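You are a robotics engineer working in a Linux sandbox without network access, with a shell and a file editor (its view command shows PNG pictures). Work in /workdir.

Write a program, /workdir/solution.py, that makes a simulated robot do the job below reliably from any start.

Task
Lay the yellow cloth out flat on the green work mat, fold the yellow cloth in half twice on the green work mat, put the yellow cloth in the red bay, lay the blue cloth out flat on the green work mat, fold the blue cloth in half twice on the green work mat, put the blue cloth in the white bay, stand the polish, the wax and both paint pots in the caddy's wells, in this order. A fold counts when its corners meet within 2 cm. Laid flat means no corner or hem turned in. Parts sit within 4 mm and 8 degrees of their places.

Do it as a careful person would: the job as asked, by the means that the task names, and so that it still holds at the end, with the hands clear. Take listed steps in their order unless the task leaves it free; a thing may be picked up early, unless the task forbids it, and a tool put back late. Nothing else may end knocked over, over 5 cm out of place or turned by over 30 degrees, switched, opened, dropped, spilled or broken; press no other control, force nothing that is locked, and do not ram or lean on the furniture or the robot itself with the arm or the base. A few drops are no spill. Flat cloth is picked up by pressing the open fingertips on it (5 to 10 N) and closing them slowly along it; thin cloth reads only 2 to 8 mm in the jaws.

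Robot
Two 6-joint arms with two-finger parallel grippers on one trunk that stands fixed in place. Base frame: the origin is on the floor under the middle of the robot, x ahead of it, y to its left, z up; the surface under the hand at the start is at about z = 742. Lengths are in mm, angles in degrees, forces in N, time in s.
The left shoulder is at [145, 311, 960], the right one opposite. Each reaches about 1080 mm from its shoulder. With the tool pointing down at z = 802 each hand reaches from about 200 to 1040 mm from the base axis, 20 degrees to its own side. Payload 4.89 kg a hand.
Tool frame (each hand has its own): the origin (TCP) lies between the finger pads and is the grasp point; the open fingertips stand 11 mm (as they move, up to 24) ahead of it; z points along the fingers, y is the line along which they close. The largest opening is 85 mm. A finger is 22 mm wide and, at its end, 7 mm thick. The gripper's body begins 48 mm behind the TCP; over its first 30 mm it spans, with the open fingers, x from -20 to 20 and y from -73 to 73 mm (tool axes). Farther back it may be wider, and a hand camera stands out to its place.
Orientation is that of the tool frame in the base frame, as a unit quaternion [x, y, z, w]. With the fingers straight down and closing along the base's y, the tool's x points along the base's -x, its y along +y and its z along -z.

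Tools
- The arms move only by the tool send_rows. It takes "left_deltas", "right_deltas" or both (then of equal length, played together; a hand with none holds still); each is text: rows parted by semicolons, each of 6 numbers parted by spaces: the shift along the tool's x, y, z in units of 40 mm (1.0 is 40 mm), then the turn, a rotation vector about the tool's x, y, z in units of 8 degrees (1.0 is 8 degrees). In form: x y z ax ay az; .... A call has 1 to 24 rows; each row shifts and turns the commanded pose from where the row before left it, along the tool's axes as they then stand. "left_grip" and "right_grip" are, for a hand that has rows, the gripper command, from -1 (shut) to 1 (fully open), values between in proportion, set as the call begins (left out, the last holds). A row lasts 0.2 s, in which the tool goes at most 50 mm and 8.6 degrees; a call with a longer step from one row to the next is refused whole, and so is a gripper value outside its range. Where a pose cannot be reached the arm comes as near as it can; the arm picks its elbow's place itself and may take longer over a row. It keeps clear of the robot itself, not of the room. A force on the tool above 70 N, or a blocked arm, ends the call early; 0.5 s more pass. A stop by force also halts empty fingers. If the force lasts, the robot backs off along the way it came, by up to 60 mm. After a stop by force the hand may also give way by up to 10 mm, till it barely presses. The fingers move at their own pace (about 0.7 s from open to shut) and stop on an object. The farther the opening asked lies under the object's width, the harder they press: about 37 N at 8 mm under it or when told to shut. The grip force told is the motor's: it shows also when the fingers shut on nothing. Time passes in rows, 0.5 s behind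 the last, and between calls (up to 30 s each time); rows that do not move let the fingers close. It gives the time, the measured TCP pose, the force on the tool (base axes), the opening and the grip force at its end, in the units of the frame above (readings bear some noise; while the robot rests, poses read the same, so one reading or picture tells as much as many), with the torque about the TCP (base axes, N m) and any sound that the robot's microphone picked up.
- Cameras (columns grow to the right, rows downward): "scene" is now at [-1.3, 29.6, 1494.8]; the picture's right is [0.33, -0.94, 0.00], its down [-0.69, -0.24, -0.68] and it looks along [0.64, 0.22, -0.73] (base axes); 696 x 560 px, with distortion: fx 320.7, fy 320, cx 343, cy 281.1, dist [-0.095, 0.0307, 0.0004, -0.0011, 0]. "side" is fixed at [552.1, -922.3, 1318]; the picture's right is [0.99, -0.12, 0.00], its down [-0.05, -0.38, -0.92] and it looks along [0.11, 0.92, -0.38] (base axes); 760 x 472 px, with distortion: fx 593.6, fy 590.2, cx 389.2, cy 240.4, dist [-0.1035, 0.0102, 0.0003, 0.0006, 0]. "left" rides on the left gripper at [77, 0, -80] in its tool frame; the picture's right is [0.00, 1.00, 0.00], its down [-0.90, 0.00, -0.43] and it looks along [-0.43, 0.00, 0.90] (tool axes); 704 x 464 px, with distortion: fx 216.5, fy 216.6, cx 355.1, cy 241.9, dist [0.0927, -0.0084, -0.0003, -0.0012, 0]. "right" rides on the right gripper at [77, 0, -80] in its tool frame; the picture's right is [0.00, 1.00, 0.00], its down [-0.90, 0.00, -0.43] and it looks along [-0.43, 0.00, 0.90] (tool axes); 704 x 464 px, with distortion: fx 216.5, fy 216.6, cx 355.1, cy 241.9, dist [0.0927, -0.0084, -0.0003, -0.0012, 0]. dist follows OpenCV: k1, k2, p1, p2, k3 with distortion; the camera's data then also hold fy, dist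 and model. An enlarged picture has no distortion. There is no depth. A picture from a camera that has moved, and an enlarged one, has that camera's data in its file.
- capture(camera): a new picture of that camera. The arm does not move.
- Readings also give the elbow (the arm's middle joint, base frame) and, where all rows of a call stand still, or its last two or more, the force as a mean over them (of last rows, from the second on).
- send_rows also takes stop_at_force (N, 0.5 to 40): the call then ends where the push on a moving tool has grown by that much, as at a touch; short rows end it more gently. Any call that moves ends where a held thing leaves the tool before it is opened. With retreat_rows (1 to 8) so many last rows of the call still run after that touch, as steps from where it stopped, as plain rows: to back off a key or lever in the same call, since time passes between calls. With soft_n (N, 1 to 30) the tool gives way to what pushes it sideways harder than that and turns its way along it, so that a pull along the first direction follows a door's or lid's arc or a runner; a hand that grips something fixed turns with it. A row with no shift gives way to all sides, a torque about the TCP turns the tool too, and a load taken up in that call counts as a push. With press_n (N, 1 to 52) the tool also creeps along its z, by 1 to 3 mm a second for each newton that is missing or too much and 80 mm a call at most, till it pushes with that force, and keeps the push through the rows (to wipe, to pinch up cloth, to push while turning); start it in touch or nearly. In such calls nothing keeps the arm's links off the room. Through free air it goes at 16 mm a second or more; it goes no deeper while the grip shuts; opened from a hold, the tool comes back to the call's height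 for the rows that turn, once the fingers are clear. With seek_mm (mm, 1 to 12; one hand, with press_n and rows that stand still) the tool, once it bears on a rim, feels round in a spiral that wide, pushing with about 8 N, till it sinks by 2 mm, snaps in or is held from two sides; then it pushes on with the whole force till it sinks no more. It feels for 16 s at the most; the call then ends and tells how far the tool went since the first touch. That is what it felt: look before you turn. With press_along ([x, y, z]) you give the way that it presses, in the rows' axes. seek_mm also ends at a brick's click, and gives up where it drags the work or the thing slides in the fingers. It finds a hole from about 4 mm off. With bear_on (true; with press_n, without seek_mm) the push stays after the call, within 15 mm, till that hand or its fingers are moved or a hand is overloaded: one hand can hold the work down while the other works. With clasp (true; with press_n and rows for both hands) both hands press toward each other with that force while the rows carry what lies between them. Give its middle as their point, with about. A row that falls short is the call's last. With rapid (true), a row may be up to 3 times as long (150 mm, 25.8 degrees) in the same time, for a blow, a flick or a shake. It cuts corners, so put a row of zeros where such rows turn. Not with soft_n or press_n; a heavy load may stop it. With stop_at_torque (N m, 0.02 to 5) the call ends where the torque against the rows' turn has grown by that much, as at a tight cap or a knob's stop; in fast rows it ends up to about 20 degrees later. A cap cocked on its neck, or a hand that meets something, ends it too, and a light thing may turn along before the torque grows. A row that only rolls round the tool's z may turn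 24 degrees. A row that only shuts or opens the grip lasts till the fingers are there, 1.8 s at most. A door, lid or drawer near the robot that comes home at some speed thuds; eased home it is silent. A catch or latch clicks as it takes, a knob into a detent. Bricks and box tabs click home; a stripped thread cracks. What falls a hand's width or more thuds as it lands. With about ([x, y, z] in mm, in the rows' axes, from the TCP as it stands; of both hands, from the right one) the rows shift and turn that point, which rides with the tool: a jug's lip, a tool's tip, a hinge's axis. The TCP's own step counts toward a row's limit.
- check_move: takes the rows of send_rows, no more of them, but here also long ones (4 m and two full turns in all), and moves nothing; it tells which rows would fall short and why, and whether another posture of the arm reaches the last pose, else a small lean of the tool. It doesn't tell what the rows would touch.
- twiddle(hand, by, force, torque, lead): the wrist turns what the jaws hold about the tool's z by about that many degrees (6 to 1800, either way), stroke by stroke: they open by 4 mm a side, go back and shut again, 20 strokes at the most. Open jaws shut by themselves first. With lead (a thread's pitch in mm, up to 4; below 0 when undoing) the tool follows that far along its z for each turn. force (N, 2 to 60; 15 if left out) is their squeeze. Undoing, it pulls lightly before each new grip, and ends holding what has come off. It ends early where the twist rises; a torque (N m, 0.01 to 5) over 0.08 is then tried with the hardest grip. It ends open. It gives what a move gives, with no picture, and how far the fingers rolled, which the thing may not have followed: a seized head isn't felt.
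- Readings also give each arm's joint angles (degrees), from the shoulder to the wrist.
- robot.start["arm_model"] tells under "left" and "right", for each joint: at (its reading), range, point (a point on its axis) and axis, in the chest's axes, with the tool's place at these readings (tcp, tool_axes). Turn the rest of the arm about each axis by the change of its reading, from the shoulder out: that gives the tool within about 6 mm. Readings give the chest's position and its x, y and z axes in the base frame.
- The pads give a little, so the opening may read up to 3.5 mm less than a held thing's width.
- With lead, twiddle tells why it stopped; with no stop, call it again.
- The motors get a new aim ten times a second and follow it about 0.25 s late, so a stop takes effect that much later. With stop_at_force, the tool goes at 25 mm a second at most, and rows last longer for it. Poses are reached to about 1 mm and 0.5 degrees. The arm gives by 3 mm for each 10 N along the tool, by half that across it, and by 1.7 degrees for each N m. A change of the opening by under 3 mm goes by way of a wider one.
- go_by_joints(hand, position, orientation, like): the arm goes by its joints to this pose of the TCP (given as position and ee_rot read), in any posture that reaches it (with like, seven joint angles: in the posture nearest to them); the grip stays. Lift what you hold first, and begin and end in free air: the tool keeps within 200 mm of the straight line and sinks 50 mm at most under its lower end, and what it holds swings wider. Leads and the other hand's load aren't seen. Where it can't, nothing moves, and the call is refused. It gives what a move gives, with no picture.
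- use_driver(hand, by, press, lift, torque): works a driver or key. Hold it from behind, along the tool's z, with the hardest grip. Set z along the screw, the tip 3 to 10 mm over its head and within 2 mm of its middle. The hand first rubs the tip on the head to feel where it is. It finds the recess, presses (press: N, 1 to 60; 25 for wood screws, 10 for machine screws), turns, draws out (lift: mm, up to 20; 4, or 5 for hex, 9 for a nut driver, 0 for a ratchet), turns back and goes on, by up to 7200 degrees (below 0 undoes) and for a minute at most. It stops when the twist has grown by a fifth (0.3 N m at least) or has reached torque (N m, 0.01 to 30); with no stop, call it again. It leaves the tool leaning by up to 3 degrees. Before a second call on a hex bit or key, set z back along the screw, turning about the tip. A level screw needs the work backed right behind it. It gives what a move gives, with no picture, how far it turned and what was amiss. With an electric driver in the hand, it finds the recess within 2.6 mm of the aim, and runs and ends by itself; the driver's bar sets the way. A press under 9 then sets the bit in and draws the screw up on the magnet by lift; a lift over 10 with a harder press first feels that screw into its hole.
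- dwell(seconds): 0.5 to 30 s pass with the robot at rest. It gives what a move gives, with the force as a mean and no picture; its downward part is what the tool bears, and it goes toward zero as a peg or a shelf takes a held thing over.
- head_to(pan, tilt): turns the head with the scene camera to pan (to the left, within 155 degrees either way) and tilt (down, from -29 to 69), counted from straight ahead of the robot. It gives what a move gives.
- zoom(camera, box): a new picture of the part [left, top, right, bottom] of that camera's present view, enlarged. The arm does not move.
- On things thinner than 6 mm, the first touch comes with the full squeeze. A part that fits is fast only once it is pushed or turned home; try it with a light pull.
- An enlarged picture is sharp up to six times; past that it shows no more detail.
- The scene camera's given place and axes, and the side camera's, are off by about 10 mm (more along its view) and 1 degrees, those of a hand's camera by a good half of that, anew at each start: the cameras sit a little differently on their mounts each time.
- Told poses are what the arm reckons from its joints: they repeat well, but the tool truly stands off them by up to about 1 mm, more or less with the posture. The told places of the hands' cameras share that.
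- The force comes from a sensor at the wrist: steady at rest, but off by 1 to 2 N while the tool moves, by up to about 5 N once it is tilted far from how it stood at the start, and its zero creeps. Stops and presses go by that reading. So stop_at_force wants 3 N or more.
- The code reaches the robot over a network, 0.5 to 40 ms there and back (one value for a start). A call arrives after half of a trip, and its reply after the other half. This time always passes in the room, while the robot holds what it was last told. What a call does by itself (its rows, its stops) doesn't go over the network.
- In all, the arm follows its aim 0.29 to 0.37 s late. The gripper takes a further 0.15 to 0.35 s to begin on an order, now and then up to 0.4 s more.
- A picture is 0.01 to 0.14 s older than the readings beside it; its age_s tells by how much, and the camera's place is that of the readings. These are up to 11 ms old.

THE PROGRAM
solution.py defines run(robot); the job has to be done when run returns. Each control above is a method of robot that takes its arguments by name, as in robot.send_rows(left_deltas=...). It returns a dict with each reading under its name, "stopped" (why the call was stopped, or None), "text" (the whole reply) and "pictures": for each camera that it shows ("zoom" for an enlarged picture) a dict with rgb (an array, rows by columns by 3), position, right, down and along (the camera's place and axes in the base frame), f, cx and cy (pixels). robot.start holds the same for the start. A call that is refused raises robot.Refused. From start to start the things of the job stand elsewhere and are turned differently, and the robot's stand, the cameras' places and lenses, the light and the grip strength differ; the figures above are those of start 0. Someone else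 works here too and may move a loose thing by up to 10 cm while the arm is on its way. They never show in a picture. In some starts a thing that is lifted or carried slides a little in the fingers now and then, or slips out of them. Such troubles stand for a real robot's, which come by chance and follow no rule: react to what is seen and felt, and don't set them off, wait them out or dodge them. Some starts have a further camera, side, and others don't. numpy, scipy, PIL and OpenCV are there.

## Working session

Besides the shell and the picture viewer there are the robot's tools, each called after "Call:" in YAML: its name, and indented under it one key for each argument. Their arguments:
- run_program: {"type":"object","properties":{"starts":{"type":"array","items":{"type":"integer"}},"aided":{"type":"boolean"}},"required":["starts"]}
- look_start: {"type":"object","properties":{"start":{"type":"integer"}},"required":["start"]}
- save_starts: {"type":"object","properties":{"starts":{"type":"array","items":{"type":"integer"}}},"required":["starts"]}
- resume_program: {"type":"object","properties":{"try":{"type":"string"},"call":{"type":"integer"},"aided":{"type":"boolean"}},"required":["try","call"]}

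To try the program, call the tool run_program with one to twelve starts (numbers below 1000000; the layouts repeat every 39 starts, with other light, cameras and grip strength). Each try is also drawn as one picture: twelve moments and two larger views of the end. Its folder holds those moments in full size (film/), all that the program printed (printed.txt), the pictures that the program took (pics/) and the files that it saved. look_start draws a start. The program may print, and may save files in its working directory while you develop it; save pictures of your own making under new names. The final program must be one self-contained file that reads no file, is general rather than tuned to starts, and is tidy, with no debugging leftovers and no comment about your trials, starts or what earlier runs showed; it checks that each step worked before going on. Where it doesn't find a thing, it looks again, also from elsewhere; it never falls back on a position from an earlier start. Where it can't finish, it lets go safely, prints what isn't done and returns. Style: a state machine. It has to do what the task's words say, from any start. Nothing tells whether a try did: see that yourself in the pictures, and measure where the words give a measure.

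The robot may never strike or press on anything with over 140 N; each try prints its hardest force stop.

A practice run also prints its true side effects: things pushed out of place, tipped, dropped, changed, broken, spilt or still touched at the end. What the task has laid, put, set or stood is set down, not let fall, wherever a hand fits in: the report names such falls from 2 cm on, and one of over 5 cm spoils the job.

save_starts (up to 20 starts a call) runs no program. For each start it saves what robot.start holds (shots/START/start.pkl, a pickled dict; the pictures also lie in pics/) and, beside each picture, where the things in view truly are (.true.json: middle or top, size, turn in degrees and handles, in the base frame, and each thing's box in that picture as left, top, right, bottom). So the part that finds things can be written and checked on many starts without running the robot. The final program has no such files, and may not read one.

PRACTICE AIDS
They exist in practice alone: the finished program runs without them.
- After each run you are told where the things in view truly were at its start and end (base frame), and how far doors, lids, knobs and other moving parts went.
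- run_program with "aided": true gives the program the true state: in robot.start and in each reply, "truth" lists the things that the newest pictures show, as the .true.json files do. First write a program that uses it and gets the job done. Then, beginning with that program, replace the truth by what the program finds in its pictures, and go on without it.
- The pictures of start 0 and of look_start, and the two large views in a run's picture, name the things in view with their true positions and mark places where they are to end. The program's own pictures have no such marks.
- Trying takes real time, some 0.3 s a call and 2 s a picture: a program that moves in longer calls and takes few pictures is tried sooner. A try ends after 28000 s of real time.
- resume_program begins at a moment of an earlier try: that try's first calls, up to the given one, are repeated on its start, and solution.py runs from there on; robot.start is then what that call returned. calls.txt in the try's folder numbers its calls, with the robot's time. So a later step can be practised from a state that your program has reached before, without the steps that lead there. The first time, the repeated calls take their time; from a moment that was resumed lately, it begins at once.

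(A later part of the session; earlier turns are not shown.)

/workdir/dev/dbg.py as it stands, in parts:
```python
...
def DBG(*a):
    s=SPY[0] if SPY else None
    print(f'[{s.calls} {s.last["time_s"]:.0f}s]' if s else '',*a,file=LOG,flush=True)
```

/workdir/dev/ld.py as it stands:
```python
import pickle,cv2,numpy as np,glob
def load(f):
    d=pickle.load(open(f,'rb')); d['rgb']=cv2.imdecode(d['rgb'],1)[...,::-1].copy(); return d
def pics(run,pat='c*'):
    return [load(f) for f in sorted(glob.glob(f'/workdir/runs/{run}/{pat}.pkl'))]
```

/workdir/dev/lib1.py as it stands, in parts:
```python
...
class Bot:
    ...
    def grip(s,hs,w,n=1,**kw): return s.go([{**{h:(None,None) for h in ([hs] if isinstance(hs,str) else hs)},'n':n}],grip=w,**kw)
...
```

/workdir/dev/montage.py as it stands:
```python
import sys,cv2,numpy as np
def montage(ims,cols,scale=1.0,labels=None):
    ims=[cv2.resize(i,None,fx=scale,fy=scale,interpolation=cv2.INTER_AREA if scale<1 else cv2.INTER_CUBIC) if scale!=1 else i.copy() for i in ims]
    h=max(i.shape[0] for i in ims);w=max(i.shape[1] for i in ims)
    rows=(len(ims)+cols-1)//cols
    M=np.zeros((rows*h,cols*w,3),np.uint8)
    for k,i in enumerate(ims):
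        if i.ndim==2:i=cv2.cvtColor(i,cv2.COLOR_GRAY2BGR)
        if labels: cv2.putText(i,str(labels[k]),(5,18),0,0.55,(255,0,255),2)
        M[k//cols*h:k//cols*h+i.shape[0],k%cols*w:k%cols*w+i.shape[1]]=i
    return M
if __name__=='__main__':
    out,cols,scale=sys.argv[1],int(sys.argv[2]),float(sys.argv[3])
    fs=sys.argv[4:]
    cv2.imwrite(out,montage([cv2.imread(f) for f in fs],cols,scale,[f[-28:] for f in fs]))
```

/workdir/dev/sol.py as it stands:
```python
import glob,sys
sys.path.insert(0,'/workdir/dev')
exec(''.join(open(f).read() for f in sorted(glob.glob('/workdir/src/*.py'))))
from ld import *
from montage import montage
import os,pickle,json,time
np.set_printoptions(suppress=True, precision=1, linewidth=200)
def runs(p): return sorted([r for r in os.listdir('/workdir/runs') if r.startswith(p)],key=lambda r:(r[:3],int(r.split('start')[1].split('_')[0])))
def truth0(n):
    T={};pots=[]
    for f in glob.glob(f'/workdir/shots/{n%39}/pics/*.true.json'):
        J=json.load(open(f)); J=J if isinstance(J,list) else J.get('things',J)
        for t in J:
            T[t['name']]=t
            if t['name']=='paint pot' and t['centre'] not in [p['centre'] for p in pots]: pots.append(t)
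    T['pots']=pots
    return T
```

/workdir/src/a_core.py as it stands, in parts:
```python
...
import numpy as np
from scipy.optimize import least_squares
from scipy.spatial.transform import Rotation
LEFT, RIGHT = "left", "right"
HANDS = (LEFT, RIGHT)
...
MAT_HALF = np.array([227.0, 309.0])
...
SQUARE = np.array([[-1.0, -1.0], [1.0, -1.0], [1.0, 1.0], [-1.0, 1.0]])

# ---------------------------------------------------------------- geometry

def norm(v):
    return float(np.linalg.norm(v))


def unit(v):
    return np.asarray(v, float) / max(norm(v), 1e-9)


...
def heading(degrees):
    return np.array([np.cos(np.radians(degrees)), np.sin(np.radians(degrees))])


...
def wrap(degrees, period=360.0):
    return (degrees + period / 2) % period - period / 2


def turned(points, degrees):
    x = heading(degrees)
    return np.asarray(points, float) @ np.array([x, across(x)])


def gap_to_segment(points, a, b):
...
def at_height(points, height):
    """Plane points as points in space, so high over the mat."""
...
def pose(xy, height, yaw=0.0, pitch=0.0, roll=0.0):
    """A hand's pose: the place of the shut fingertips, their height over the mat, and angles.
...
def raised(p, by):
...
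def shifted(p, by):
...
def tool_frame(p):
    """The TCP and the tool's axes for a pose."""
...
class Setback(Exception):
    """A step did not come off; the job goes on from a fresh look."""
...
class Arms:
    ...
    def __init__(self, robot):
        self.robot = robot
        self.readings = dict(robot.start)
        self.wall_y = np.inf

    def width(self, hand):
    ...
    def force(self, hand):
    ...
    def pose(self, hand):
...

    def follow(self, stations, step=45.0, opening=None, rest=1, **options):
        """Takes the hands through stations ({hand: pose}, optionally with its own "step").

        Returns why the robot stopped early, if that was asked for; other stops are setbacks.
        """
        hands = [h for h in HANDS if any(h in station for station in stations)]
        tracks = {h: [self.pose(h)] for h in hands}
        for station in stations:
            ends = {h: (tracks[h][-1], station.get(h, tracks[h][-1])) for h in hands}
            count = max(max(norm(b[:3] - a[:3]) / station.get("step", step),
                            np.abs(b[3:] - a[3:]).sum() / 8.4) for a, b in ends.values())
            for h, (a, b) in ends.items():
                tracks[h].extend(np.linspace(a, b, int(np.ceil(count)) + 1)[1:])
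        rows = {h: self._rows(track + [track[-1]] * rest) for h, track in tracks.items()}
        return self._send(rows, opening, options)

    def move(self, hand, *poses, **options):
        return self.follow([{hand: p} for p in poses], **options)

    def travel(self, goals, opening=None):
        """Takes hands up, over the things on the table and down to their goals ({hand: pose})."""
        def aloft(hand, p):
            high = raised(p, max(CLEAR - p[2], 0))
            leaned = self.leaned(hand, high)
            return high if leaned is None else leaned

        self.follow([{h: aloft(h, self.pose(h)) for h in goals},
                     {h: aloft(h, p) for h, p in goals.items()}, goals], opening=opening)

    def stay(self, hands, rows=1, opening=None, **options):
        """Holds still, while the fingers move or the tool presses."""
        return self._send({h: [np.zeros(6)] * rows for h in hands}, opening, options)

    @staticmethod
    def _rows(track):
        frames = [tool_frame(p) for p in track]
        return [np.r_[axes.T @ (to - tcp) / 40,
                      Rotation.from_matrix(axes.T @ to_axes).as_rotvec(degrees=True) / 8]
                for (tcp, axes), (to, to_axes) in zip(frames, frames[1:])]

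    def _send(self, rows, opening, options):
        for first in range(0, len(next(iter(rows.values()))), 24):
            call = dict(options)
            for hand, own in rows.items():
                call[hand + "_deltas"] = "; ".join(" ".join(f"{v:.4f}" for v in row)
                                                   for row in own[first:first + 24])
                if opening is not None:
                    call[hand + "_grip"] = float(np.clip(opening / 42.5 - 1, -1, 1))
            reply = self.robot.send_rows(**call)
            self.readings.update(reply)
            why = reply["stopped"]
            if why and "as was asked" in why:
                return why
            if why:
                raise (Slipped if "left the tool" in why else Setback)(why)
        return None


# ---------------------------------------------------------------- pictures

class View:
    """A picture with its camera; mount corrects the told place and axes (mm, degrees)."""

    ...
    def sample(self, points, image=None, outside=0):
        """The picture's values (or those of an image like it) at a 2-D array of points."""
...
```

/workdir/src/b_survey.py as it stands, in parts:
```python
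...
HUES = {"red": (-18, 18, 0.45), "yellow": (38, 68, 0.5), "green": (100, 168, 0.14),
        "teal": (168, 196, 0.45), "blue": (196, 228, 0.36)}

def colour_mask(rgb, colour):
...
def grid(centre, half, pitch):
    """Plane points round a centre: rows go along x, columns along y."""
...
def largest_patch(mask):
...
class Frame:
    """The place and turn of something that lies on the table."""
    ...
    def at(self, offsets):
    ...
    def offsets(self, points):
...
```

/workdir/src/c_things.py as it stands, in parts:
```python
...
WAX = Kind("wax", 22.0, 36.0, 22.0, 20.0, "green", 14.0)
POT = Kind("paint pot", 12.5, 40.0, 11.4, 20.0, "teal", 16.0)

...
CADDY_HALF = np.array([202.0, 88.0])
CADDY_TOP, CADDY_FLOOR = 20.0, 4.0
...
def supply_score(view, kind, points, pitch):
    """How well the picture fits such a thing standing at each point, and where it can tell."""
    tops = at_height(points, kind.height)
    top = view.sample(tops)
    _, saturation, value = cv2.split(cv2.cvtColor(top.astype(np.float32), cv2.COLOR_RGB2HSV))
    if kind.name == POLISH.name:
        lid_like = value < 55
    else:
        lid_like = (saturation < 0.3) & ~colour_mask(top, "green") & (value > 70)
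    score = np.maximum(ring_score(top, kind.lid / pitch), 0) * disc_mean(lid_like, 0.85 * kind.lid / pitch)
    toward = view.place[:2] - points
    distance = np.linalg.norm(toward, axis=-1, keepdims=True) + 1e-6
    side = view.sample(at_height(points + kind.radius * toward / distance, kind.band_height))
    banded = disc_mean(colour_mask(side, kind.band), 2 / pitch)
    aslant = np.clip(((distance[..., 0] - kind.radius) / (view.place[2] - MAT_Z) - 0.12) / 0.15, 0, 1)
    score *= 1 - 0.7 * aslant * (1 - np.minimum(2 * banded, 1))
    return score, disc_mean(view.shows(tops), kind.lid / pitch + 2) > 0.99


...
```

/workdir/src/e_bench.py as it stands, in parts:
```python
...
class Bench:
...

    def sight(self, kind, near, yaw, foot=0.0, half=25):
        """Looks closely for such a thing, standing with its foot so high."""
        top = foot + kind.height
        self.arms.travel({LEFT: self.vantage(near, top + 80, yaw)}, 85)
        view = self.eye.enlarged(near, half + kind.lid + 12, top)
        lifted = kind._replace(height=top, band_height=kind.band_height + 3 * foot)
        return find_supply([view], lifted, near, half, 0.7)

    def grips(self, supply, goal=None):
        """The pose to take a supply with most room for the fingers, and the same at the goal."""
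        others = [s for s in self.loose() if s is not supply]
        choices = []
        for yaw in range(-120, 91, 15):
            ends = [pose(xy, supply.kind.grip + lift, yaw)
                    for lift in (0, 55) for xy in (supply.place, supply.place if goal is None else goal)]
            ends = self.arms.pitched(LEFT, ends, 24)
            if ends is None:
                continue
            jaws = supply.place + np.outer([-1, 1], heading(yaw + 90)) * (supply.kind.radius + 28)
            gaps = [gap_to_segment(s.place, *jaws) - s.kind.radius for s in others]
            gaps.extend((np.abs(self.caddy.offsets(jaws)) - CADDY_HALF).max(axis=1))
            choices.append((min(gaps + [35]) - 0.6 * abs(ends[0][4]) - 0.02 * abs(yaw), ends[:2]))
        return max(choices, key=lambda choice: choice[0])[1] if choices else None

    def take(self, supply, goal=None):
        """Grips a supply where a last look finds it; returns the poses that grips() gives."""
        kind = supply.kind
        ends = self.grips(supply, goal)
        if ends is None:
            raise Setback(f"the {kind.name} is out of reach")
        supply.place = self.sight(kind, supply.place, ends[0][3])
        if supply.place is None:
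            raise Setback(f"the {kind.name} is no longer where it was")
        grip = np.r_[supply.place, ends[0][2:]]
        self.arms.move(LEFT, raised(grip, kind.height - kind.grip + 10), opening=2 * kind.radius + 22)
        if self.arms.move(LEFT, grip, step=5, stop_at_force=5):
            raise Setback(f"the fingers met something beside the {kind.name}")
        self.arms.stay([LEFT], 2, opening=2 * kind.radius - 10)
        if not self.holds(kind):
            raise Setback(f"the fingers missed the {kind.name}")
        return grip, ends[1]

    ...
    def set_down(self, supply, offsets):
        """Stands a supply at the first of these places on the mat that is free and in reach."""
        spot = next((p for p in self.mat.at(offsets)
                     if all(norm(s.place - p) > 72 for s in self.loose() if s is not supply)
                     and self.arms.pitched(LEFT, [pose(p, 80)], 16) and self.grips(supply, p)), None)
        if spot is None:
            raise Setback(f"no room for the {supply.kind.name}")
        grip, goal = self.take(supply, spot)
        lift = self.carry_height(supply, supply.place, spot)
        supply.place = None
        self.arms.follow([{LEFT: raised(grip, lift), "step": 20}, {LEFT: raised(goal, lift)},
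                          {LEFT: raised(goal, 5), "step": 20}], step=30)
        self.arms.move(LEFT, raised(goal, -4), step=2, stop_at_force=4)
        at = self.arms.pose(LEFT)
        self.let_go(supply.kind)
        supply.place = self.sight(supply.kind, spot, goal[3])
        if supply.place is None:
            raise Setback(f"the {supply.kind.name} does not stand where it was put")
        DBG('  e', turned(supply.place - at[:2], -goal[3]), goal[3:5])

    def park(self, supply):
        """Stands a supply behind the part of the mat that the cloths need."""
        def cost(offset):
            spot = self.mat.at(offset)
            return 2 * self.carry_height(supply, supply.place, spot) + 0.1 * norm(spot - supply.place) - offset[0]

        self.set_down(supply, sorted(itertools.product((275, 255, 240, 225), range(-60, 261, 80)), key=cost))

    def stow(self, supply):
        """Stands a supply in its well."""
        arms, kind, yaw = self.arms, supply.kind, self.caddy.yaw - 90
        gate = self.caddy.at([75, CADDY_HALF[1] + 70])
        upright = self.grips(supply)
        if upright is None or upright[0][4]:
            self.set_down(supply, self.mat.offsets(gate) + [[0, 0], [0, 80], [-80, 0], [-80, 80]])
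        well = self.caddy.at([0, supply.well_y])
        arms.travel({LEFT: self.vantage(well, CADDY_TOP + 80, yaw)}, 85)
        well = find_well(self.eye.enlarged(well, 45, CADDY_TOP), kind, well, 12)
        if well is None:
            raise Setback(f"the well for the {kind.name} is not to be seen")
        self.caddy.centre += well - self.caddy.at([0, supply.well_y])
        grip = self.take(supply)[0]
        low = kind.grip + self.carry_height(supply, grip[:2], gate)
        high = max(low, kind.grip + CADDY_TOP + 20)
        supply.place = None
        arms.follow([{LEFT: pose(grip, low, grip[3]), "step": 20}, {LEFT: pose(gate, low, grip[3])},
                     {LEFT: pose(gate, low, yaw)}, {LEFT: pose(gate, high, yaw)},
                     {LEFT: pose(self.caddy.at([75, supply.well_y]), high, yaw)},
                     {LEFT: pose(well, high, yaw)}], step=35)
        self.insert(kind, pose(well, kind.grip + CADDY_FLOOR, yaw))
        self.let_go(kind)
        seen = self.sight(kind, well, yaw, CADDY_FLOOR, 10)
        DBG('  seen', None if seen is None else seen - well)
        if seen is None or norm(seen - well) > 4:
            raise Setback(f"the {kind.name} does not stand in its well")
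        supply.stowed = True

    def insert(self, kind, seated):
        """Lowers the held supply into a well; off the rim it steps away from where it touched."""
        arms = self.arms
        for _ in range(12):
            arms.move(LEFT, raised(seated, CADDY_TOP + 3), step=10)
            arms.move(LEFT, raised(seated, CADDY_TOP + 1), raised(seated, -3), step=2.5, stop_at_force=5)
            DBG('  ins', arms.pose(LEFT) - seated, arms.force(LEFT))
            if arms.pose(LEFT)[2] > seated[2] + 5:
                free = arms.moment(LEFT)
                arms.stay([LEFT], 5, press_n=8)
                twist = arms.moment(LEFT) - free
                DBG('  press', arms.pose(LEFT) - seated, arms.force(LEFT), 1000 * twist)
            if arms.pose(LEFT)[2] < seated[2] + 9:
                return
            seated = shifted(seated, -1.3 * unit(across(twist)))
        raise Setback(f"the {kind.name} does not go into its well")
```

Call:
run_program:
  starts: [9,31,37]
  aided: true

```text
start 9: the program ran to its end; ended at 263 s after 169 calls; force stops 0; side effects: none; picture: runs/012_start9/film.png
truly, at the start (base frame, mm): yellow cloth middle [577.0, 478.0, 757.0], its own corners [[488.0, 483.0, 753.0], [555.0, 456.0, 741.0], [635.0, 413.0, 741.0], [572.0, 491.0, 784.0]], 21% lying open; green work mat top [640.0, 45.0, 742.0], turned -90.0 degrees; red bay top [539.0, -147.0, 746.0], turned -90.0 degrees; blue cloth middle [835.0, 431.0, 754.0], its own corners [[746.0, 468.0, 741.0], [803.0, 400.0, 741.0], [932.0, 356.0, 741.0], [829.0, 525.0, 744.0]], 35% lying open; white bay top [767.0, -147.0, 746.0], turned -90.0 degrees; polish bottle middle [751.0, -18.0, 786.0], turned -68.0 degrees; wax tin middle [745.0, 46.0,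 760.0], turned 97.0 degrees; paint pot middle [694.0, 103.0, 762.0], turned 69.0 degrees; paint pot middle [756.0, 197.0, 762.0], turned -164.0 degrees; polishing caddy middle [653.0, -147.0, 752.0], turned -90.0 degrees; instruction sheet middle [535.0, -400.0, 750.0], its own corners [[423.0, -338.0, 750.0], [438.0, -485.0, 750.0], [647.0, -463.0, 750.0], [632.0, -316.0, 750.0]], 100% lying open
truly, at the end (base frame, mm): yellow cloth middle [577.0, 478.0, 757.0], its own corners [[488.0, 483.0, 753.0], [555.0, 456.0, 741.0], [635.0, 413.0, 741.0], [572.0, 491.0, 784.0]], 21% lying open; green work mat top [640.0, 45.0, 742.0], turned -90.0 degrees; red bay top [539.0, -147.0, 746.0], turned -90.0 degrees; blue cloth middle [835.0, 431.0, 754.0], its own corners [[746.0, 468.0, 741.0], [803.0, 400.0, 741.0], [932.0, 356.0, 741.0], [829.0, 525.0, 744.0]], 35% lying open; white bay top [767.0, -147.0, 746.0], turned -90.0 degrees; polish bottle middle [654.0, -88.0, 790.0], turned -114.0 degrees; wax tin middle [654.0, -203.0, 764.0], turned 51.0 degrees; paint pot middle [653.0, -161.0, 766.0], turned 30.0 degrees; paint pot middle [653.0, -128.0, 766.0], turned 105.0 degrees; instruction sheet middle [535.0, -400.0, 750.0], its own corners [[423.0, -338.0, 750.0], [438.0, -485.0, 750.0], [647.0, -463.0, 750.0], [632.0, -316.0, 750.0]], 100% lying open; polishing caddy middle [653.0, -147.0, 752.0], turned -90.0 degrees; parts scale tare button middle [729.0, -555.0, 769.0], slid to -0.0 (shut 0.0, open 2.0)
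truly, parts that move: parts scale tare button slides from 0 (shut) to 2 (open) mm: -0 at the start, -0 to -0 on the way, -0 at the end; desk lamp switch slides from 0 (shut) to 2 (open) mm: -0 at the start, -0 to -0 on the way, -0 at the end
park the fingers missed the paint pot
park the paint pot is no longer where it was
stow the paint pot does not stand in its well

start 31: the program ran to its end; ended at 302 s after 197 calls; force stops 0; side effects: none; picture: runs/012_start31/film.png
truly, at the start (base frame, mm): yellow cloth middle [455.0, 610.0, 753.0], its own corners [[376.0, 665.0, 741.0], [428.0, 595.0, 741.0], [525.0, 531.0, 741.0], [557.0, 676.0, 743.0]], 31% lying open; green work mat top [540.0, 195.0, 742.0], turned -90.0 degrees; red bay top [439.0, 3.0, 746.0], turned -90.0 degrees; blue cloth middle [712.0, 601.0, 752.0], its own corners [[619.0, 636.0, 748.0], [682.0, 571.0, 740.0], [836.0, 531.0, 741.0], [722.0, 676.0, 740.0]], 38% lying open; white bay top [667.0, 3.0, 746.0], turned -90.0 degrees; polish bottle middle [692.0, 444.0, 786.0], turned -170.0 degrees; wax tin middle [631.0, 344.0, 760.0], turned 101.0 degrees; paint pot middle [598.0, 436.0, 762.0], turned 145.0 degrees; paint pot middle [730.0, 493.0, 762.0], turned 2.0 degrees; polishing caddy middle [553.0, 3.0, 752.0], turned -90.0 degrees; instruction sheet middle [435.0, -250.0, 750.0], its own corners [[323.0, -187.0, 750.0], [338.0, -335.0, 750.0], [547.0, -313.0, 750.0], [532.0, -166.0, 750.0]], 100% lying open
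truly, at the end (base frame, mm): yellow cloth middle [455.0, 610.0, 753.0], its own corners [[376.0, 665.0, 741.0], [428.0, 595.0, 741.0], [525.0, 531.0, 741.0], [557.0, 676.0, 743.0]], 31% lying open; green work mat top [540.0, 195.0, 742.0], turned -90.0 degrees; red bay top [439.0, 3.0, 746.0], turned -90.0 degrees; blue cloth middle [712.0, 601.0, 752.0], its own corners [[619.0, 636.0, 748.0], [682.0, 571.0, 740.0], [836.0, 531.0, 741.0], [722.0, 676.0, 740.0]], 38% lying open; white bay top [667.0, 3.0, 746.0], turned -90.0 degrees; polish bottle middle [552.0, 62.0, 790.0], turned 145.0 degrees; wax tin middle [553.0, -54.0, 764.0], turned 11.0 degrees; paint pot middle [553.0, -10.0, 766.0], turned 54.0 degrees; paint pot middle [553.0, 23.0, 766.0], turned -90.0 degrees; instruction sheet middle [435.0, -250.0, 750.0], its own corners [[323.0, -187.0, 750.0], [338.0, -335.0, 750.0], [547.0, -313.0, 750.0], [532.0, -166.0, 750.0]], 100% lying open; parts scale tare button middle [629.0, -405.0, 769.0], slid to -0.0 (shut 0.0, open 2.0); parts scale middle [715.0, -350.0, 759.0], turned -90.0 degrees; 3 mm silver hex key middle [662.0, -591.0, 751.0], turned -10.0 degrees; art brush middle [700.0, -492.0, 755.0], turned -1.0 degrees; polishing caddy middle [553.0, 3.0, 752.0], turned -90.0 degrees; small screwdriver middle [685.0, -636.0, 758.0], turned 7.0 degrees
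truly, parts that move: parts scale tare button slides from 0 (shut) to 2 (open) mm: -0 at the start, -0 to -0 on the way, -0 at the end
park the fingers missed the paint pot
stow the paint pot is no longer where it was
stow the paint pot is no longer where it was
stow the paint pot does not go into its well

start 37: the program ran to its end; ended at 273 s after 165 calls; force stops 0; side effects: none; picture: runs/012_start37/film.png
truly, at the start (base frame, mm): yellow cloth middle [639.0, 594.0, 757.0], its own corners [[575.0, 661.0, 747.0], [609.0, 599.0, 741.0], [660.0, 501.0, 741.0], [755.0, 628.0, 743.0]], 28% lying open; green work mat top [740.0, 145.0, 742.0], turned -90.0 degrees; red bay top [639.0, -47.0, 746.0], turned -90.0 degrees; blue cloth middle [923.0, 562.0, 753.0], its own corners [[826.0, 562.0, 743.0], [902.0, 516.0, 741.0], [1060.0, 533.0, 741.0], [887.0, 657.0, 742.0]], 37% lying open; white bay top [867.0, -47.0, 746.0], turned -90.0 degrees; polish bottle middle [870.0, 92.0, 786.0], turned -151.0 degrees; wax tin middle [733.0, 246.0, 760.0], turned 44.0 degrees; paint pot middle [937.0, 285.0, 762.0], turned 143.0 degrees; paint pot middle [696.0, 413.0, 762.0], turned 68.0 degrees; polishing caddy middle [753.0, -47.0, 752.0], turned -90.0 degrees; instruction sheet middle [635.0, -300.0, 750.0], its own corners [[523.0, -238.0, 750.0], [538.0, -385.0, 750.0], [747.0, -363.0, 750.0], [732.0, -216.0, 750.0]], 100% lying open
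truly, at the end (base frame, mm): yellow cloth middle [639.0, 594.0, 757.0], its own corners [[575.0, 661.0, 747.0], [609.0, 599.0, 741.0], [660.0, 501.0, 741.0], [755.0, 628.0, 743.0]], 28% lying open; green work mat top [740.0, 145.0, 742.0], turned -90.0 degrees; red bay top [639.0, -47.0, 746.0], turned -90.0 degrees; blue cloth middle [923.0, 562.0, 753.0], its own corners [[826.0, 562.0, 743.0], [902.0, 516.0, 741.0], [1060.0, 533.0, 741.0], [887.0, 657.0, 742.0]], 37% lying open; white bay top [867.0, -47.0, 746.0], turned -90.0 degrees; polish bottle middle [752.0, 13.0, 790.0], turned 162.0 degrees; wax tin middle [753.0, -104.0, 764.0], turned 10.0 degrees; paint pot middle [752.0, -60.0, 766.0], turned 98.0 degrees; paint pot middle [752.0, -28.0, 766.0], turned 23.0 degrees; instruction sheet middle [635.0, -300.0, 750.0], its own corners [[523.0, -238.0, 750.0], [538.0, -385.0, 750.0], [747.0, -363.0, 750.0], [732.0, -216.0, 750.0]], 100% lying open; polishing caddy middle [753.0, -47.0, 752.0], turned -90.0 degrees
truly, parts that move: parts scale tare button slides from 0 (shut) to 2 (open) mm: -0 at the start, -0 to -0 on the way, -0 at the end; desk lamp switch slides from 0 (shut) to 2 (open) mm: -0 at the start, -0 to -0 on the way, -0 at the end
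park the fingers met something beside the wax
```

```bash
cd /workdir; for r in runs/012*; do echo $r; cut -c1-200 $r/log.txt; done
```

```text
runs/012_start31
[12 14s] survey [ 5.5  8.5  7.9 -0.2 -0.1  0.3] [array([690. , 442.4]), array([629.7, 343.3]), array([596.3, 435.9]), array([729.1, 491.9])]
[23 37s]   e [-1.9 -0. ] [15.  0.]
[23 37s] park polish [813.2 374. ]
[34 52s]   e [-1.9 -0.5] [0. 0.]
[34 52s] park paint pot [812.7 454.4]
[45 68s]   e [-0.9 -0.7] [0. 0.]
[45 68s] park wax [813.  294.6]
[50 75s] SETBACK the fingers missed the paint pot [597.  436.1  20.4  -0.    0.5   0.2] 15.2
[62 93s]   e [ 0.5 -0.3] [0. 0.]
[62 93s] park paint pot [815.9 134.4]
[73 117s]   ins [ 0.5  1.4  2.2 -0.1  0.2  0.3] [1.4 0.7 0.6]
[77 121s]   seen [-0.9  0.2]
[77 121s] stow polish None
[88 141s]   ins [ 0.2 -0.3 18.7 -0.1  0.2  0.3] [0.9 0.1 0.6]
[89 143s]   press [ 0.2 -0.1 18.5 -0.2  0.5  0. ] [-0.1  1.2  5.9] [-20. 140. -30.]
[91 147s]   ins [ 0.7  0.4  2.6 -0.2  0.1 -0.2] [0.3 0.5 0.6]
[95 151s]   seen [-0.3 -1.2]
[95 151s] stow wax None
[106 172s]   ins [ 0.9 -0.2  3.9  0.1  0.2  0.4] [ 1.7 -0.6 -0.9]
[110 176s]   seen [-0.1  0.4]
[110 176s] stow paint pot None
[114 180s] SETBACK the paint pot is no longer where it was [811.  455.3 119.8   0.1  -0.   -0.3] 85.0
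[125 194s] relocated [None, None, None, array([811.9, 452.6])]
[129 200s] SETBACK the paint pot is no longer where it was [809.9 453.6 121.1   0.2   0.1   0.2] 85.0
[140 214s] relocated [None, None, None, array([812.6, 452.6])]
[151 235s]   ins [ 0.8 -0.5 18.8 -0.1 -0.2  0.2] [0.6 0.2 0.5]
[152 237s]   press [ 0.8 -0.5 18.7 -0.1 -0.2 -0. ] [-1.1  1.2  7. ] [ 20.  90. -30.]
[154 239s]   ins [ 0.4  0.5 18.6 -0.1  0.4 -0.1] [0.6 0.3 0.1]
[155 241s]   press [ 0.5  0.4 18.5 -0.1  0.5 -0.2] [-0.9  1.2  6.7] [-30.  60. -10.]
[157 244s]   ins [ 0.5  0.3 18.7 -0.1 -0.2  0.1] [ 0.5  0.  -0.1]
[158 245s]   press [ 0.6  0.1 18.7 -0.1 -0.1  0.2] [-0.6  1.3  6.5] [-50.  70. -20.]
[160 248s]   ins [ 0.7 -0.  18.6 -0.1 -0.1  0.2] [0.6 0.2 0.2]
[161 249s]   press [ 0.8 -0.2 18.5 -0.1 -0.   0.3] [-0.9  1.   7.1] [10. 10.  0.]
[163 252s]   ins [ 0.3  0.9 18.4 -0.1  0.2 -0.2] [ 0.7 -0.1 -0.3]
[164 253s]   press [ 0.5  0.6 18.4 -0.1 -0.2 -0.2] [-0.8  0.6  5.9] [  0. -10.   0.]
[166 256s]   ins [-0.3  0.2 18.5 -0.2  0.1 -0.2] [ 0.7  0.1 -0.2]
[167 258s]   press [-0.1  0.1 18.4 -0.2  0.2 -0.1] [-1.3  1.3  8.6] [ 30.  50. -10.]
[169 260s]   ins [ 0.3 -0.1 18.5  0.2  0.   0.2] [ 0.6 -0.2  0. ]
[170 262s]   press [ 0.4 -0.2 18.4  0.2  0.   0.2] [-0.6  1.3  6.4] [-30.  80. -10.]
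[172 264s]   ins [ 0.1 -0.1 18.4 -0.2 -0.   0.3] [0.7 0.2 0.1]
[173 266s]   press [ 0.1 -0.2 18.3 -0.2  0.2  0.3] [-1.3  1.4  8.7] [ 10.   0. -10.]
[175 268s]   ins [ 0.4 -0.4 18.3 -0.1  0.1  0.2] [ 1.4 -0.2 -0.1]
[176 270s]   press [ 0.5 -0.3 18.2 -0.2  0.2  0.4] [ 0.4 -1.   6.5] [-100. -120.  -20.]
[178 273s]   ins [ 0.9 -0.2 18.5 -0.2 -0.2  0.3] [ 0.6 -0.7  0.2]
[179 274s]   press [ 1.  -0.3 18.4 -0.3 -0.   0.3] [-1.1  1.4  6.6] [-120.   60.  -10.]
[181 277s]   ins [ 0.1 -0.  18.4 -0.2 -0.   0.3] [ 0.5  0.6 -0.2]
[182 279s]   press [ 0.2 -0.1 18.3 -0.2 -0.1  0.4] [-1.2  1.3  6.7] [ 60. -10. -10.]
[184 281s]   ins [ 0.6 -0.2 18.5  0.3  0.2 -0.1] [ 0.6  0.1 -0.1]
[185 283s]   press [ 0.9 -0.2 18.4 -0.2  0.1  0.1] [-1.5  1.3  8.9] [60. 20. 10.]
[185 283s] SETBACK the paint pot does not go into its well [557.2  22.   42.4 -90.3   0.1   0.1] 24.6
[196 298s] relocated [None, None, None, None]
runs/012_start37
[12 13s] survey [ 4.3 -6.3  2.7 -0.2 -0.1  0.4] [array([867.4,  91.8]), array([732.5, 245. ]), array([934. , 283.7]), array([697.8, 413.7])]
[23 36s]   e [-1.7 -2.2] [-60.  24.]
[23 36s] park polish [1011.8  243. ]
[34 53s]   e [-1.2 -1.9] [ 0. 12.]
[34 53s] park paint pot [1013.5  321.6]
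[38 58s] SETBACK the fingers met something beside the wax [731.3 243.7  31.4   0.   12.1  -0.1] 66.1
[50 76s]   e [-1.7 -1.4] [ 0. 12.]
[50 76s] park wax [1013.8  401.7]
[61 95s]   e [-1.8 -1.4] [ 0. 16.]
[61 95s] park paint pot [992.3 162. ]
[72 114s]   e [ 2.4 -2. ] [-45.  20.]
[82 134s]   ins [ 0.3  0.2  0.9 -0.1 -0.   0. ] [ 0.4 -0.2  0. ]
[86 138s]   seen [-0.7 -0.2]
[86 138s] stow polish None
[97 157s]   e [ 0.9 -1.6] [-45.  16.]
[107 175s]   ins [-0.2  0.1 16.4 -0.3 -0.2 -0. ] [ 0.1 -0.9  1. ]
[108 176s]   press [-0.2  0.1 16.3 -0.3 -0.1 -0.2] [-0.7  0.1  7.2] [  0. 140. -40.]
[110 180s]   ins [ 0.2 -0.4  0.6  0.2 -0.2  0.1] [ 0.7 -0.4  1.4]
[114 185s]   seen [ 0.  -0.8]
[114 185s] stow wax None
[125 204s]   e [ 0.6 -1.7] [ 0. 12.]
[135 223s]   ins [ 0.6  0.3  0.3 -0.3  0.2 -0.2] [ 0.6 -0.1  1.9]
[139 227s]   seen [-0.7  0.3]
[139 227s] stow paint pot None
[150 245s]   e [ 6.1 -1.9] [ 0. 16.]
[160 265s]   ins [ 1.1  0.3 -0.1 -0.1 -0.   0. ] [-0.3  0.   0.9]
[164 270s]   seen [-0.6 -0.6]
[164 270s] stow paint pot None
runs/012_start9
[12 13s] survey [-3.7 -3.  -4.6  0.6 -0.2  0.2] [array([749.1, -17.6]), array([744.4,  45.8]), array([754.7, 195.6]), array([693.6, 102.5])]
[23 35s]   e [-1.1  0.4] [-75.  20.]
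[23 35s] park polish [915.  -15.1]
[34 52s]   e [0.3 0.2] [0. 0.]
[34 52s] park paint pot [915.6 224.3]
[45 68s]   e [-1.   0.4] [0. 8.]
[45 68s] park wax [913.6  64.1]
[50 75s] SETBACK the fingers missed the paint pot [693.7 101.8  20.1  -0.   -0.    0. ] 15.0
[53 79s] SETBACK the paint pot is no longer where it was [693.8 102.1 119.7   0.    0.2   0. ] 85.0
[64 92s] relocated [array([910.5, -13.5]), array([911.6,  65.3]), array([717.5,  55.6]), array([912.4, 223. ])]
[75 112s]   e [-1.1  0.4] [0. 0.]
[75 112s] park paint pot [914.1 144.1]
[86 131s]   e [1.2 1.3] [-75.  20.]
[96 150s]   ins [ 0.3  0.5  0.3 -0.1  0.1 -0.1] [-0.1  0.2  1.6]
[100 155s]   seen [ 1.4 -0.1]
[100 155s] stow polish None
[111 171s]   e [0.6 0.4] [-45.   4.]
[121 188s]   ins [ 0.5  0.3 14.8 -0.1 -0.   0.3] [-1.1 -0.4  0.8]
[122 190s]   press [ 0.2  0.7  7.3 -0.1 -0.1  0.4] [-0.3  0.1  0.1] [-60. -20.   0.]
[126 194s]   seen [1.1 0.1]
[126 194s] stow wax None
[137 213s]   ins [-0.4  0.6 17.3  0.1  0.3 -0.3] [ 0.8  1.2 -0.5]
[138 215s]   press [-0.1  0.7  7.4  0.1  0.1 -0.2] [-0.8  3.6  1.6] [-30. -60.   0.]
[142 219s]   seen [0.1 0. ]
[142 219s] stow paint pot None
[153 240s]   ins [-0.2  0.4  2.1 -0.4  0.5  0. ] [ 0.5 -0.3  1.8]
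[157 244s]   seen None
[157 244s] SETBACK the paint pot does not stand in its well [ 652.9 -128.   123.3  -90.    -0.2    0.1] 85.0
[168 258s] relocated [None, None, None, None]
```

```bash
cd /workdir && python3 - <<'E'
exec(open('/workdir/dev/sol.py').read())
ims=[];lab=[]
for r,cs in (('012_start31',(47,53,114,129,144,195)),('012_start37',(36,150,154)),('012_start9',(144,157))):
    for c in cs:
        f=sorted(glob.glob(f'runs/{r}/c*.pkl'),key=lambda f:abs(int(f.split('/c')[-1][:4])-c))[0]; d=load(f)
        ims.append(d['rgb'][...,::-1]); lab.append(r[-2:]+f[-14:-4]); print(lab[-1],d['readings']['left_position'],[p['centre'] for p in d['pots']],d['truth']['wax tin']['centre'])
cv2.imwrite('/tmp/m.png',montage(ims,4,0.6,lab))
E
```

```text
31c0047_zoom [596.4, 435.2, 884.9] [[598.0, 436.0, 762.0], [816.0, 455.0, 760.0]] [815.0, 295.0, 758.0]
31c0053_zoom [596.8, 436.6, 885.6] [[564.0, 473.0, 762.0], [816.0, 455.0, 760.0]] [815.0, 295.0, 758.0]
31c0114_zoom [811.0, 455.4, 885.8] [[553.0, -10.0, 766.0], [816.0, 455.0, 760.0]] [553.0, -54.0, 764.0]
31c0129_zoom [809.9, 453.5, 887.1] [[553.0, -10.0, 766.0], [816.0, 455.0, 760.0]] [553.0, -54.0, 764.0]
31c0144_zoom [814.4, 452.4, 884.8] [[553.0, -10.0, 766.0], [816.0, 455.0, 760.0]] [553.0, -54.0, 764.0]
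31c0194_left [559.7, 234.6, 1086.9] [[553.0, -10.0, 766.0], [553.0, 23.0, 766.0]] [553.0, -54.0, 764.0]
37c0036_zoom [732.6, 246.1, 881.5] [[1017.0, 323.0, 760.0], [696.0, 413.0, 762.0]] [733.0, 246.0, 760.0]
37c0150_zoom [827.8, 111.2, 886.6] [[752.0, -60.0, 766.0], [835.0, 111.0, 762.0]] [753.0, -104.0, 764.0]
37c0154_zoom [833.5, 109.8, 885.5] [[752.0, -60.0, 766.0], [835.0, 111.0, 762.0]] [753.0, -104.0, 764.0]
t9c0144_zoom [653.8, -128.7, 866.6] [[653.0, -161.0, 766.0], [916.0, 225.0, 760.0]] [654.0, -203.0, 764.0]
t9c0157_zoom [652.9, -128.1, 889.3] [[653.0, -161.0, 766.0], [653.0, -128.0, 766.0]] [654.0, -203.0, 764.0]
```

View /tmp/m.png

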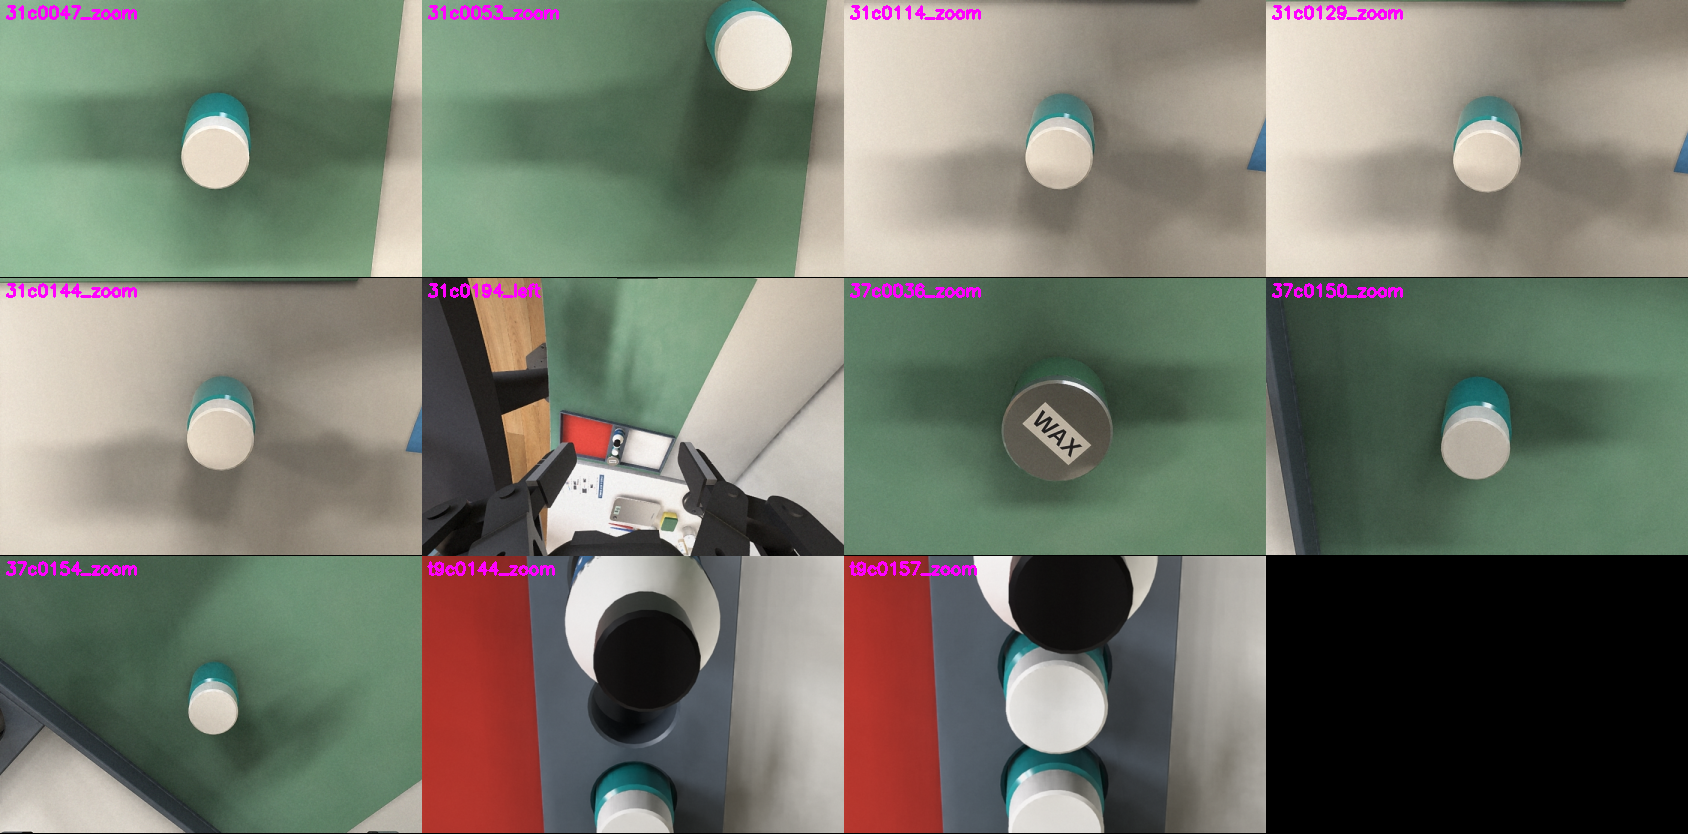

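```bash
cd /workdir && python3 - <<'E'
import re
def sub(f,a,b,n=1):
    s=open(f).read(); assert a in s,(f,a); open(f,'w').write(s.replace(a,b,n))
open('/workdir/dev/ed.py','w').write('''def sub(f,a,b,n=1):
    f='/workdir/src/'+f if not f.startswith('/') else f
    s=open(f).read(); assert a in s,(f,a); open(f,'w').write(s.replace(a,b,n))
def between(f,a,b,new):
    f='/workdir/src/'+f if not f.startswith('/') else f
    s=open(f).read(); i=s.index(a); j=s.index(b,i+1) if b else len(s); open(f,'w').write(s[:i]+new+s[j:])
''')
exec(open('/workdir/dev/ed.py').read())
sub('a_core.py','''        self.wall_y = np.inf
''','''        self.aims = {hand: self.pose(hand) for hand in HANDS}
        self.wall_y = np.inf
''')
between('a_core.py','    def follow(self','    def move(self','''    def follow(self, stations, step=45.0, opening=None, rest=1, **options):
        """Takes the hands through stations ({hand: pose}, optionally with its own "step").

        Returns why the robot stopped early, if that was asked for; other stops are setbacks.
        """
        hands = [h for h in HANDS if any(h in station for station in stations)]
        tracks = {h: [self.aims[h]] for h in hands}
        for station in stations:
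            ends = {h: (tracks[h][-1], station.get(h, tracks[h][-1])) for h in hands}
            count = max(max(norm(b[:3] - a[:3]) / station.get("step", step),
                            np.abs(b[3:] - a[3:]).sum() / 8.4) for a, b in ends.values())
            for h, (a, b) in ends.items():
                tracks[h].extend(np.linspace(a, b, int(np.ceil(count)) + 1)[1:])
        tracks = {h: track + [track[-1]] * rest for h, track in tracks.items()}
        for first in range(0, len(tracks[hands[0]]) - 1, 24):
            why = self._send({h: track[first:first + 25] for h, track in tracks.items()}, opening, options)
            if why and "as was asked" in why:
                return why
            if why:
                raise (Slipped if "left the tool" in why else Setback)(why)
        return None

''')
between('a_core.py','    def stay(self','# ------------------------------------------------------------','''    def stay(self, hands, rows=1, opening=None, **options):
        """Holds still, while the fingers move or the tool presses."""
        return self.follow([{h: self.aims[h] for h in hands}], opening=opening, rest=rows, **options)

    def feel(self, hand, goal, step, force):
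        """Moves till the goal or a touch that a second try confirms; tells whether it touched."""
        touch = None
        while self.move(hand, goal, step=step, stop_at_force=force):
            if touch is not None and norm(self.pose(hand)[:3] - goal[:3]) > norm(touch - goal[:3]) - 1.5:
                return True
            touch = self.pose(hand)[:3]
        return False

    def _send(self, tracks, opening, options):
        call = dict(options)
        for hand, track in tracks.items():
            frames = [tool_frame(p) for p in track]
            rows = [np.r_[axes.T @ (to - tcp) / 40,
                          Rotation.from_matrix(axes.T @ to_axes).as_rotvec(degrees=True) / 8]
                    for (tcp, axes), (to, to_axes) in zip(frames, frames[1:])]
            call[hand + "_deltas"] = "; ".join(" ".join(f"{v:.4f}" for v in row) for row in rows)
            if opening is not None:
                call[hand + "_grip"] = float(np.clip(opening / 42.5 - 1, -1, 1))
        reply = self.robot.send_rows(**call)
        self.readings.update(reply)
        for hand, track in tracks.items():
            reached = self.pose(hand)
            astray = reply["stopped"] or "press_n" in options or norm(reached - track[-1]) > 3
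            self.aims[hand] = reached if astray else track[-1]
        return reply["stopped"]


''')
sub('a_core.py','aloft(h, self.pose(h))','aloft(h, self.aims[h])')
sub('b_survey.py','"teal": (168, 196, 0.45)','"teal": (165, 200, 0.3)')
sub('c_things.py','"teal", 16.0','"teal", 24.0')
sub('c_things.py','(value > 70)','(value > 50)')
sub('c_things.py','score *= 1 - 0.7 *','score *= 1 - 0.55 *')
sub('e_bench.py','''    def sight(self, kind, near, yaw, foot=0.0, half=25):
        """Looks closely for such a thing, standing with its foot so high."""
''','''    def level(self, xy):
        """The height of the surface there: the caddy's floor, the mat or the table."""
        if (np.abs(self.caddy.offsets(xy)) < CADDY_HALF).all():
            return CADDY_FLOOR
        return 0.0 if (np.abs(self.mat.offsets(xy)) < MAT_HALF).all() else -2.0

    def sight(self, kind, near, yaw, half=25):
        """Looks closely for such a thing standing near a place."""
        foot = self.level(near)
''')
sub('e_bench.py','+ 3 * foot','+ foot')
sub('e_bench.py','self.sight(kind, well, yaw, CADDY_FLOOR, 10)','self.sight(kind, well, yaw, 6)')
sub('e_bench.py','self.caddy.yaw - 90','self.caddy.yaw + 90')
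sub('e_bench.py','pose(xy, supply.kind.grip + lift, yaw)','pose(xy, self.level(xy) + supply.kind.grip + lift, yaw)')
sub('e_bench.py','if self.arms.move(LEFT, grip, step=5, stop_at_force=5):','if self.arms.feel(LEFT, grip, 5, 5):')
sub('e_bench.py','self.arms.move(LEFT, raised(goal, -4), step=2, stop_at_force=4)','self.arms.feel(LEFT, raised(goal, -1), 2, 4)')
sub('e_bench.py','''        DBG('  e', turned(supply.place - at[:2], -goal[3]), goal[3:5])
''','''        aside = turned(supply.place - at[:2], -goal[3])
        DBG('  e', aside, goal[3:5])
        if norm(aside) < 4:
            self.eye.mount[0] -= 0.4 * aside[1]
''')
sub('e_bench.py','range(-60, 261, 80)','range(-130, 191, 80)')
sub('e_bench.py','''        low = kind.grip +''','''        ahead = (grip - arms.pose(LEFT))[:2] @ heading(grip[3])
        low = kind.grip +''')
sub('e_bench.py','self.insert(kind, pose(well, kind','self.insert(kind, pose(well - ahead * heading(yaw), kind')
between('e_bench.py','    def insert(self',None,'''    def insert(self, kind, seated):
        """Lowers the held supply into a well, trying places round about while it meets the rim."""
        tries = [(1.8 * (i + j % 2 / 2), 1.5 * j) for i in range(-4, 5) for j in range(-1, 2)]
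        for offset in sorted(tries, key=lambda o: np.hypot(o[0], 1.5 * o[1])):
            goal = shifted(seated, turned(offset, seated[3]))
            self.arms.move(LEFT, raised(goal, CADDY_TOP + 3), step=10)
            self.arms.feel(LEFT, goal, 2.5, 5)
            DBG('  ins', self.arms.pose(LEFT) - seated, self.arms.force(LEFT))
            if self.arms.pose(LEFT)[2] < seated[2] + 9:
                return
            self.arms.move(LEFT, raised(self.arms.pose(LEFT), 4), step=10, rest=0)
        raise Setback(f"the {kind.name} does not go into its well")
''')
E
cat > src/d_outline.py <<'E'


# ---------------------------------------------------------------- a cloth's outline

SIDE = 250.0
Vertex = namedtuple("Vertex", "index place inward angle corner")


def ramp(value, zero, one):
    return float(np.clip((value - zero) / (one - zero), 0, 1))


def cloth_rim(view, colour, centre, half, height=2.0):
    """The rim of the largest patch of that colour: anticlockwise, a point to each mm."""
    points = grid(centre, half, 1.0)
    top = cv2.GaussianBlur(view.sample(at_height(points, height)), (0, 0), 0.8)
    mask = cv2.morphologyEx(colour_mask(top, colour).astype(np.uint8), cv2.MORPH_CLOSE, np.ones((3, 3)))
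    mask = largest_patch(mask)
    if mask.sum() < 3000:
        return None
    contour = cv2.findContours(mask.astype(np.uint8), cv2.RETR_EXTERNAL, cv2.CHAIN_APPROX_NONE)[0][0]
    rim = gaussian_filter1d(points[contour[:, 0, 1], contour[:, 0, 0]], 1.0, axis=0, mode="wrap")
    if cv2.contourArea(rim.astype(np.float32), oriented=True) < 0:
        rim = rim[::-1]
    run = np.r_[0, np.cumsum(np.linalg.norm(np.diff(rim, axis=0), axis=1))]
    return np.column_stack([np.interp(np.arange(run[-1]), run, column) for column in rim.T])


class Outline:
    """What a cloth's rim, seen from above, tells about how it lies."""

    def __init__(self, rim):
        self.rim = rim
        self.contour = rim.astype(np.float32)
        self.open = cv2.contourArea(self.contour) / SIDE ** 2
        centre, size, angle = cv2.minAreaRect(self.contour)
        self.frame = Frame(centre, wrap(angle, 90))
        self.half = np.abs(self.frame.offsets(rim)).max(axis=0)
        self.vertices = self._vertices()

    def _chords(self, near, far):
        def ahead(by):
            return np.roll(self.rim, -by, axis=0) @ [1, 1j]
        return ahead(-near) - ahead(-far), ahead(far) - ahead(near)

    def _turning(self, near, far):
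        before, after = self._chords(near, far)
        return np.angle(after / before, deg=True)

    def _vertices(self):
        """The rim's points, each with how much it looks like one of the cloth's own corners."""
        turning, fine, wide = self._turning(0, 12), self._turning(1, 7), self._turning(4, 24)
        before, after = self._chords(3, 20)
        vertices = []
        for i in np.flatnonzero((turning > 24) & (turning == maximum_filter1d(turning, 29, mode="wrap"))):
            inward = 1j * (before[i] / abs(before[i]) + after[i] / abs(after[i]))
            corner = ramp(fine[i], 50, 75) * ramp(wide[i], 55, 78) * (0.4 + 0.6 * ramp(wide[i], 135, 108))
            vertices.append(Vertex(i, self.rim[i], unit([inward.real, inward.imag]), 180 - wide[i], corner))
        return vertices

    def depth(self, point):
        """How far inside the rim a point lies."""
        return cv2.pointPolygonTest(self.contour, (float(point[0]), float(point[1])), True)

    def waviness(self, a, b):
        """How far the rim between two vertices strays from the straight line, on its straighter side."""
        gaps = np.roll(gap_to_segment(self.rim, a.place, b.place), -a.index)
        return min(part.max() for part in np.split(gaps, [(b.index - a.index) % len(gaps)]))

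    def corner_gaps(self):
        """How far the rim stays from each corner of its enclosing rectangle."""
        corners = self.frame.at(SQUARE * self.half)
        return np.linalg.norm(self.rim - corners[:, None], axis=-1).min(axis=1)
E
sed -i 's/^from scipy.optimize/from scipy.ndimage import gaussian_filter1d, maximum_filter1d\nfrom scipy.optimize/' src/a_core.py
cat >> dev/sol.py <<'E'
def draw_outline(view,colour,centre,half=230,truth=None,scale=1.0,height=2.0):
    g=grid(centre,half,1/scale); im=view.sample(at_height(g,height))[...,::-1].copy()
    P=lambda q:(int(round((q[1]-g[0,0,1])*scale)),int(round((q[0]-g[0,0,0])*scale)))
    rim=cloth_rim(view,colour,centre,half+60,height); o=None
    if rim is not None:
        o=Outline(rim)
        for v in o.vertices:
            cv2.line(im,P(v.place-3*v.inward),P(v.place-12*v.inward),(0,0,255),1)
            cv2.putText(im,f'{v.corner*9.9:.0f}',P(v.place-20*v.inward+[4,-5]),0,.4,(255,255,255),1)
    if truth:
        for c in truth[colour+' cloth']['own_corners']: cv2.circle(im,P(c),4,(255,0,255),1)
    return im,o
E
python3 - <<'E'
exec(open('/workdir/dev/sol.py').read())
C=pickle.load(open('/tmp/cal.pkl','rb'))
ims=[];lab=[]
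for f in sorted(glob.glob('runs/005*/p*.pkl')+glob.glob('runs/008*/p*.pkl')):
    d=pickle.load(open(f,'rb'))
    if d['position'][2]<1080: continue
    t=d['truth']['yellow cloth']; im,o=draw_outline(View(d),'yellow',t['centre'][:2],200,d['truth'],0.9)
    ims.append(im); lab.append(f"{t['lies_open']} {o and o.open or 0:.2f}")
for r in runs('010')[:5]:
    d=pics(r,'c*left')[4]; t=d['truth']['blue cloth']; im,o=draw_outline(View(d,C[r][0]),'blue',t['centre'][:2],200,d['truth'],.9); ims.append(im); lab.append(r)
cv2.imwrite('/tmp/m.png',montage(ims,5,1,lab))
E
```

```text
(no output)
```

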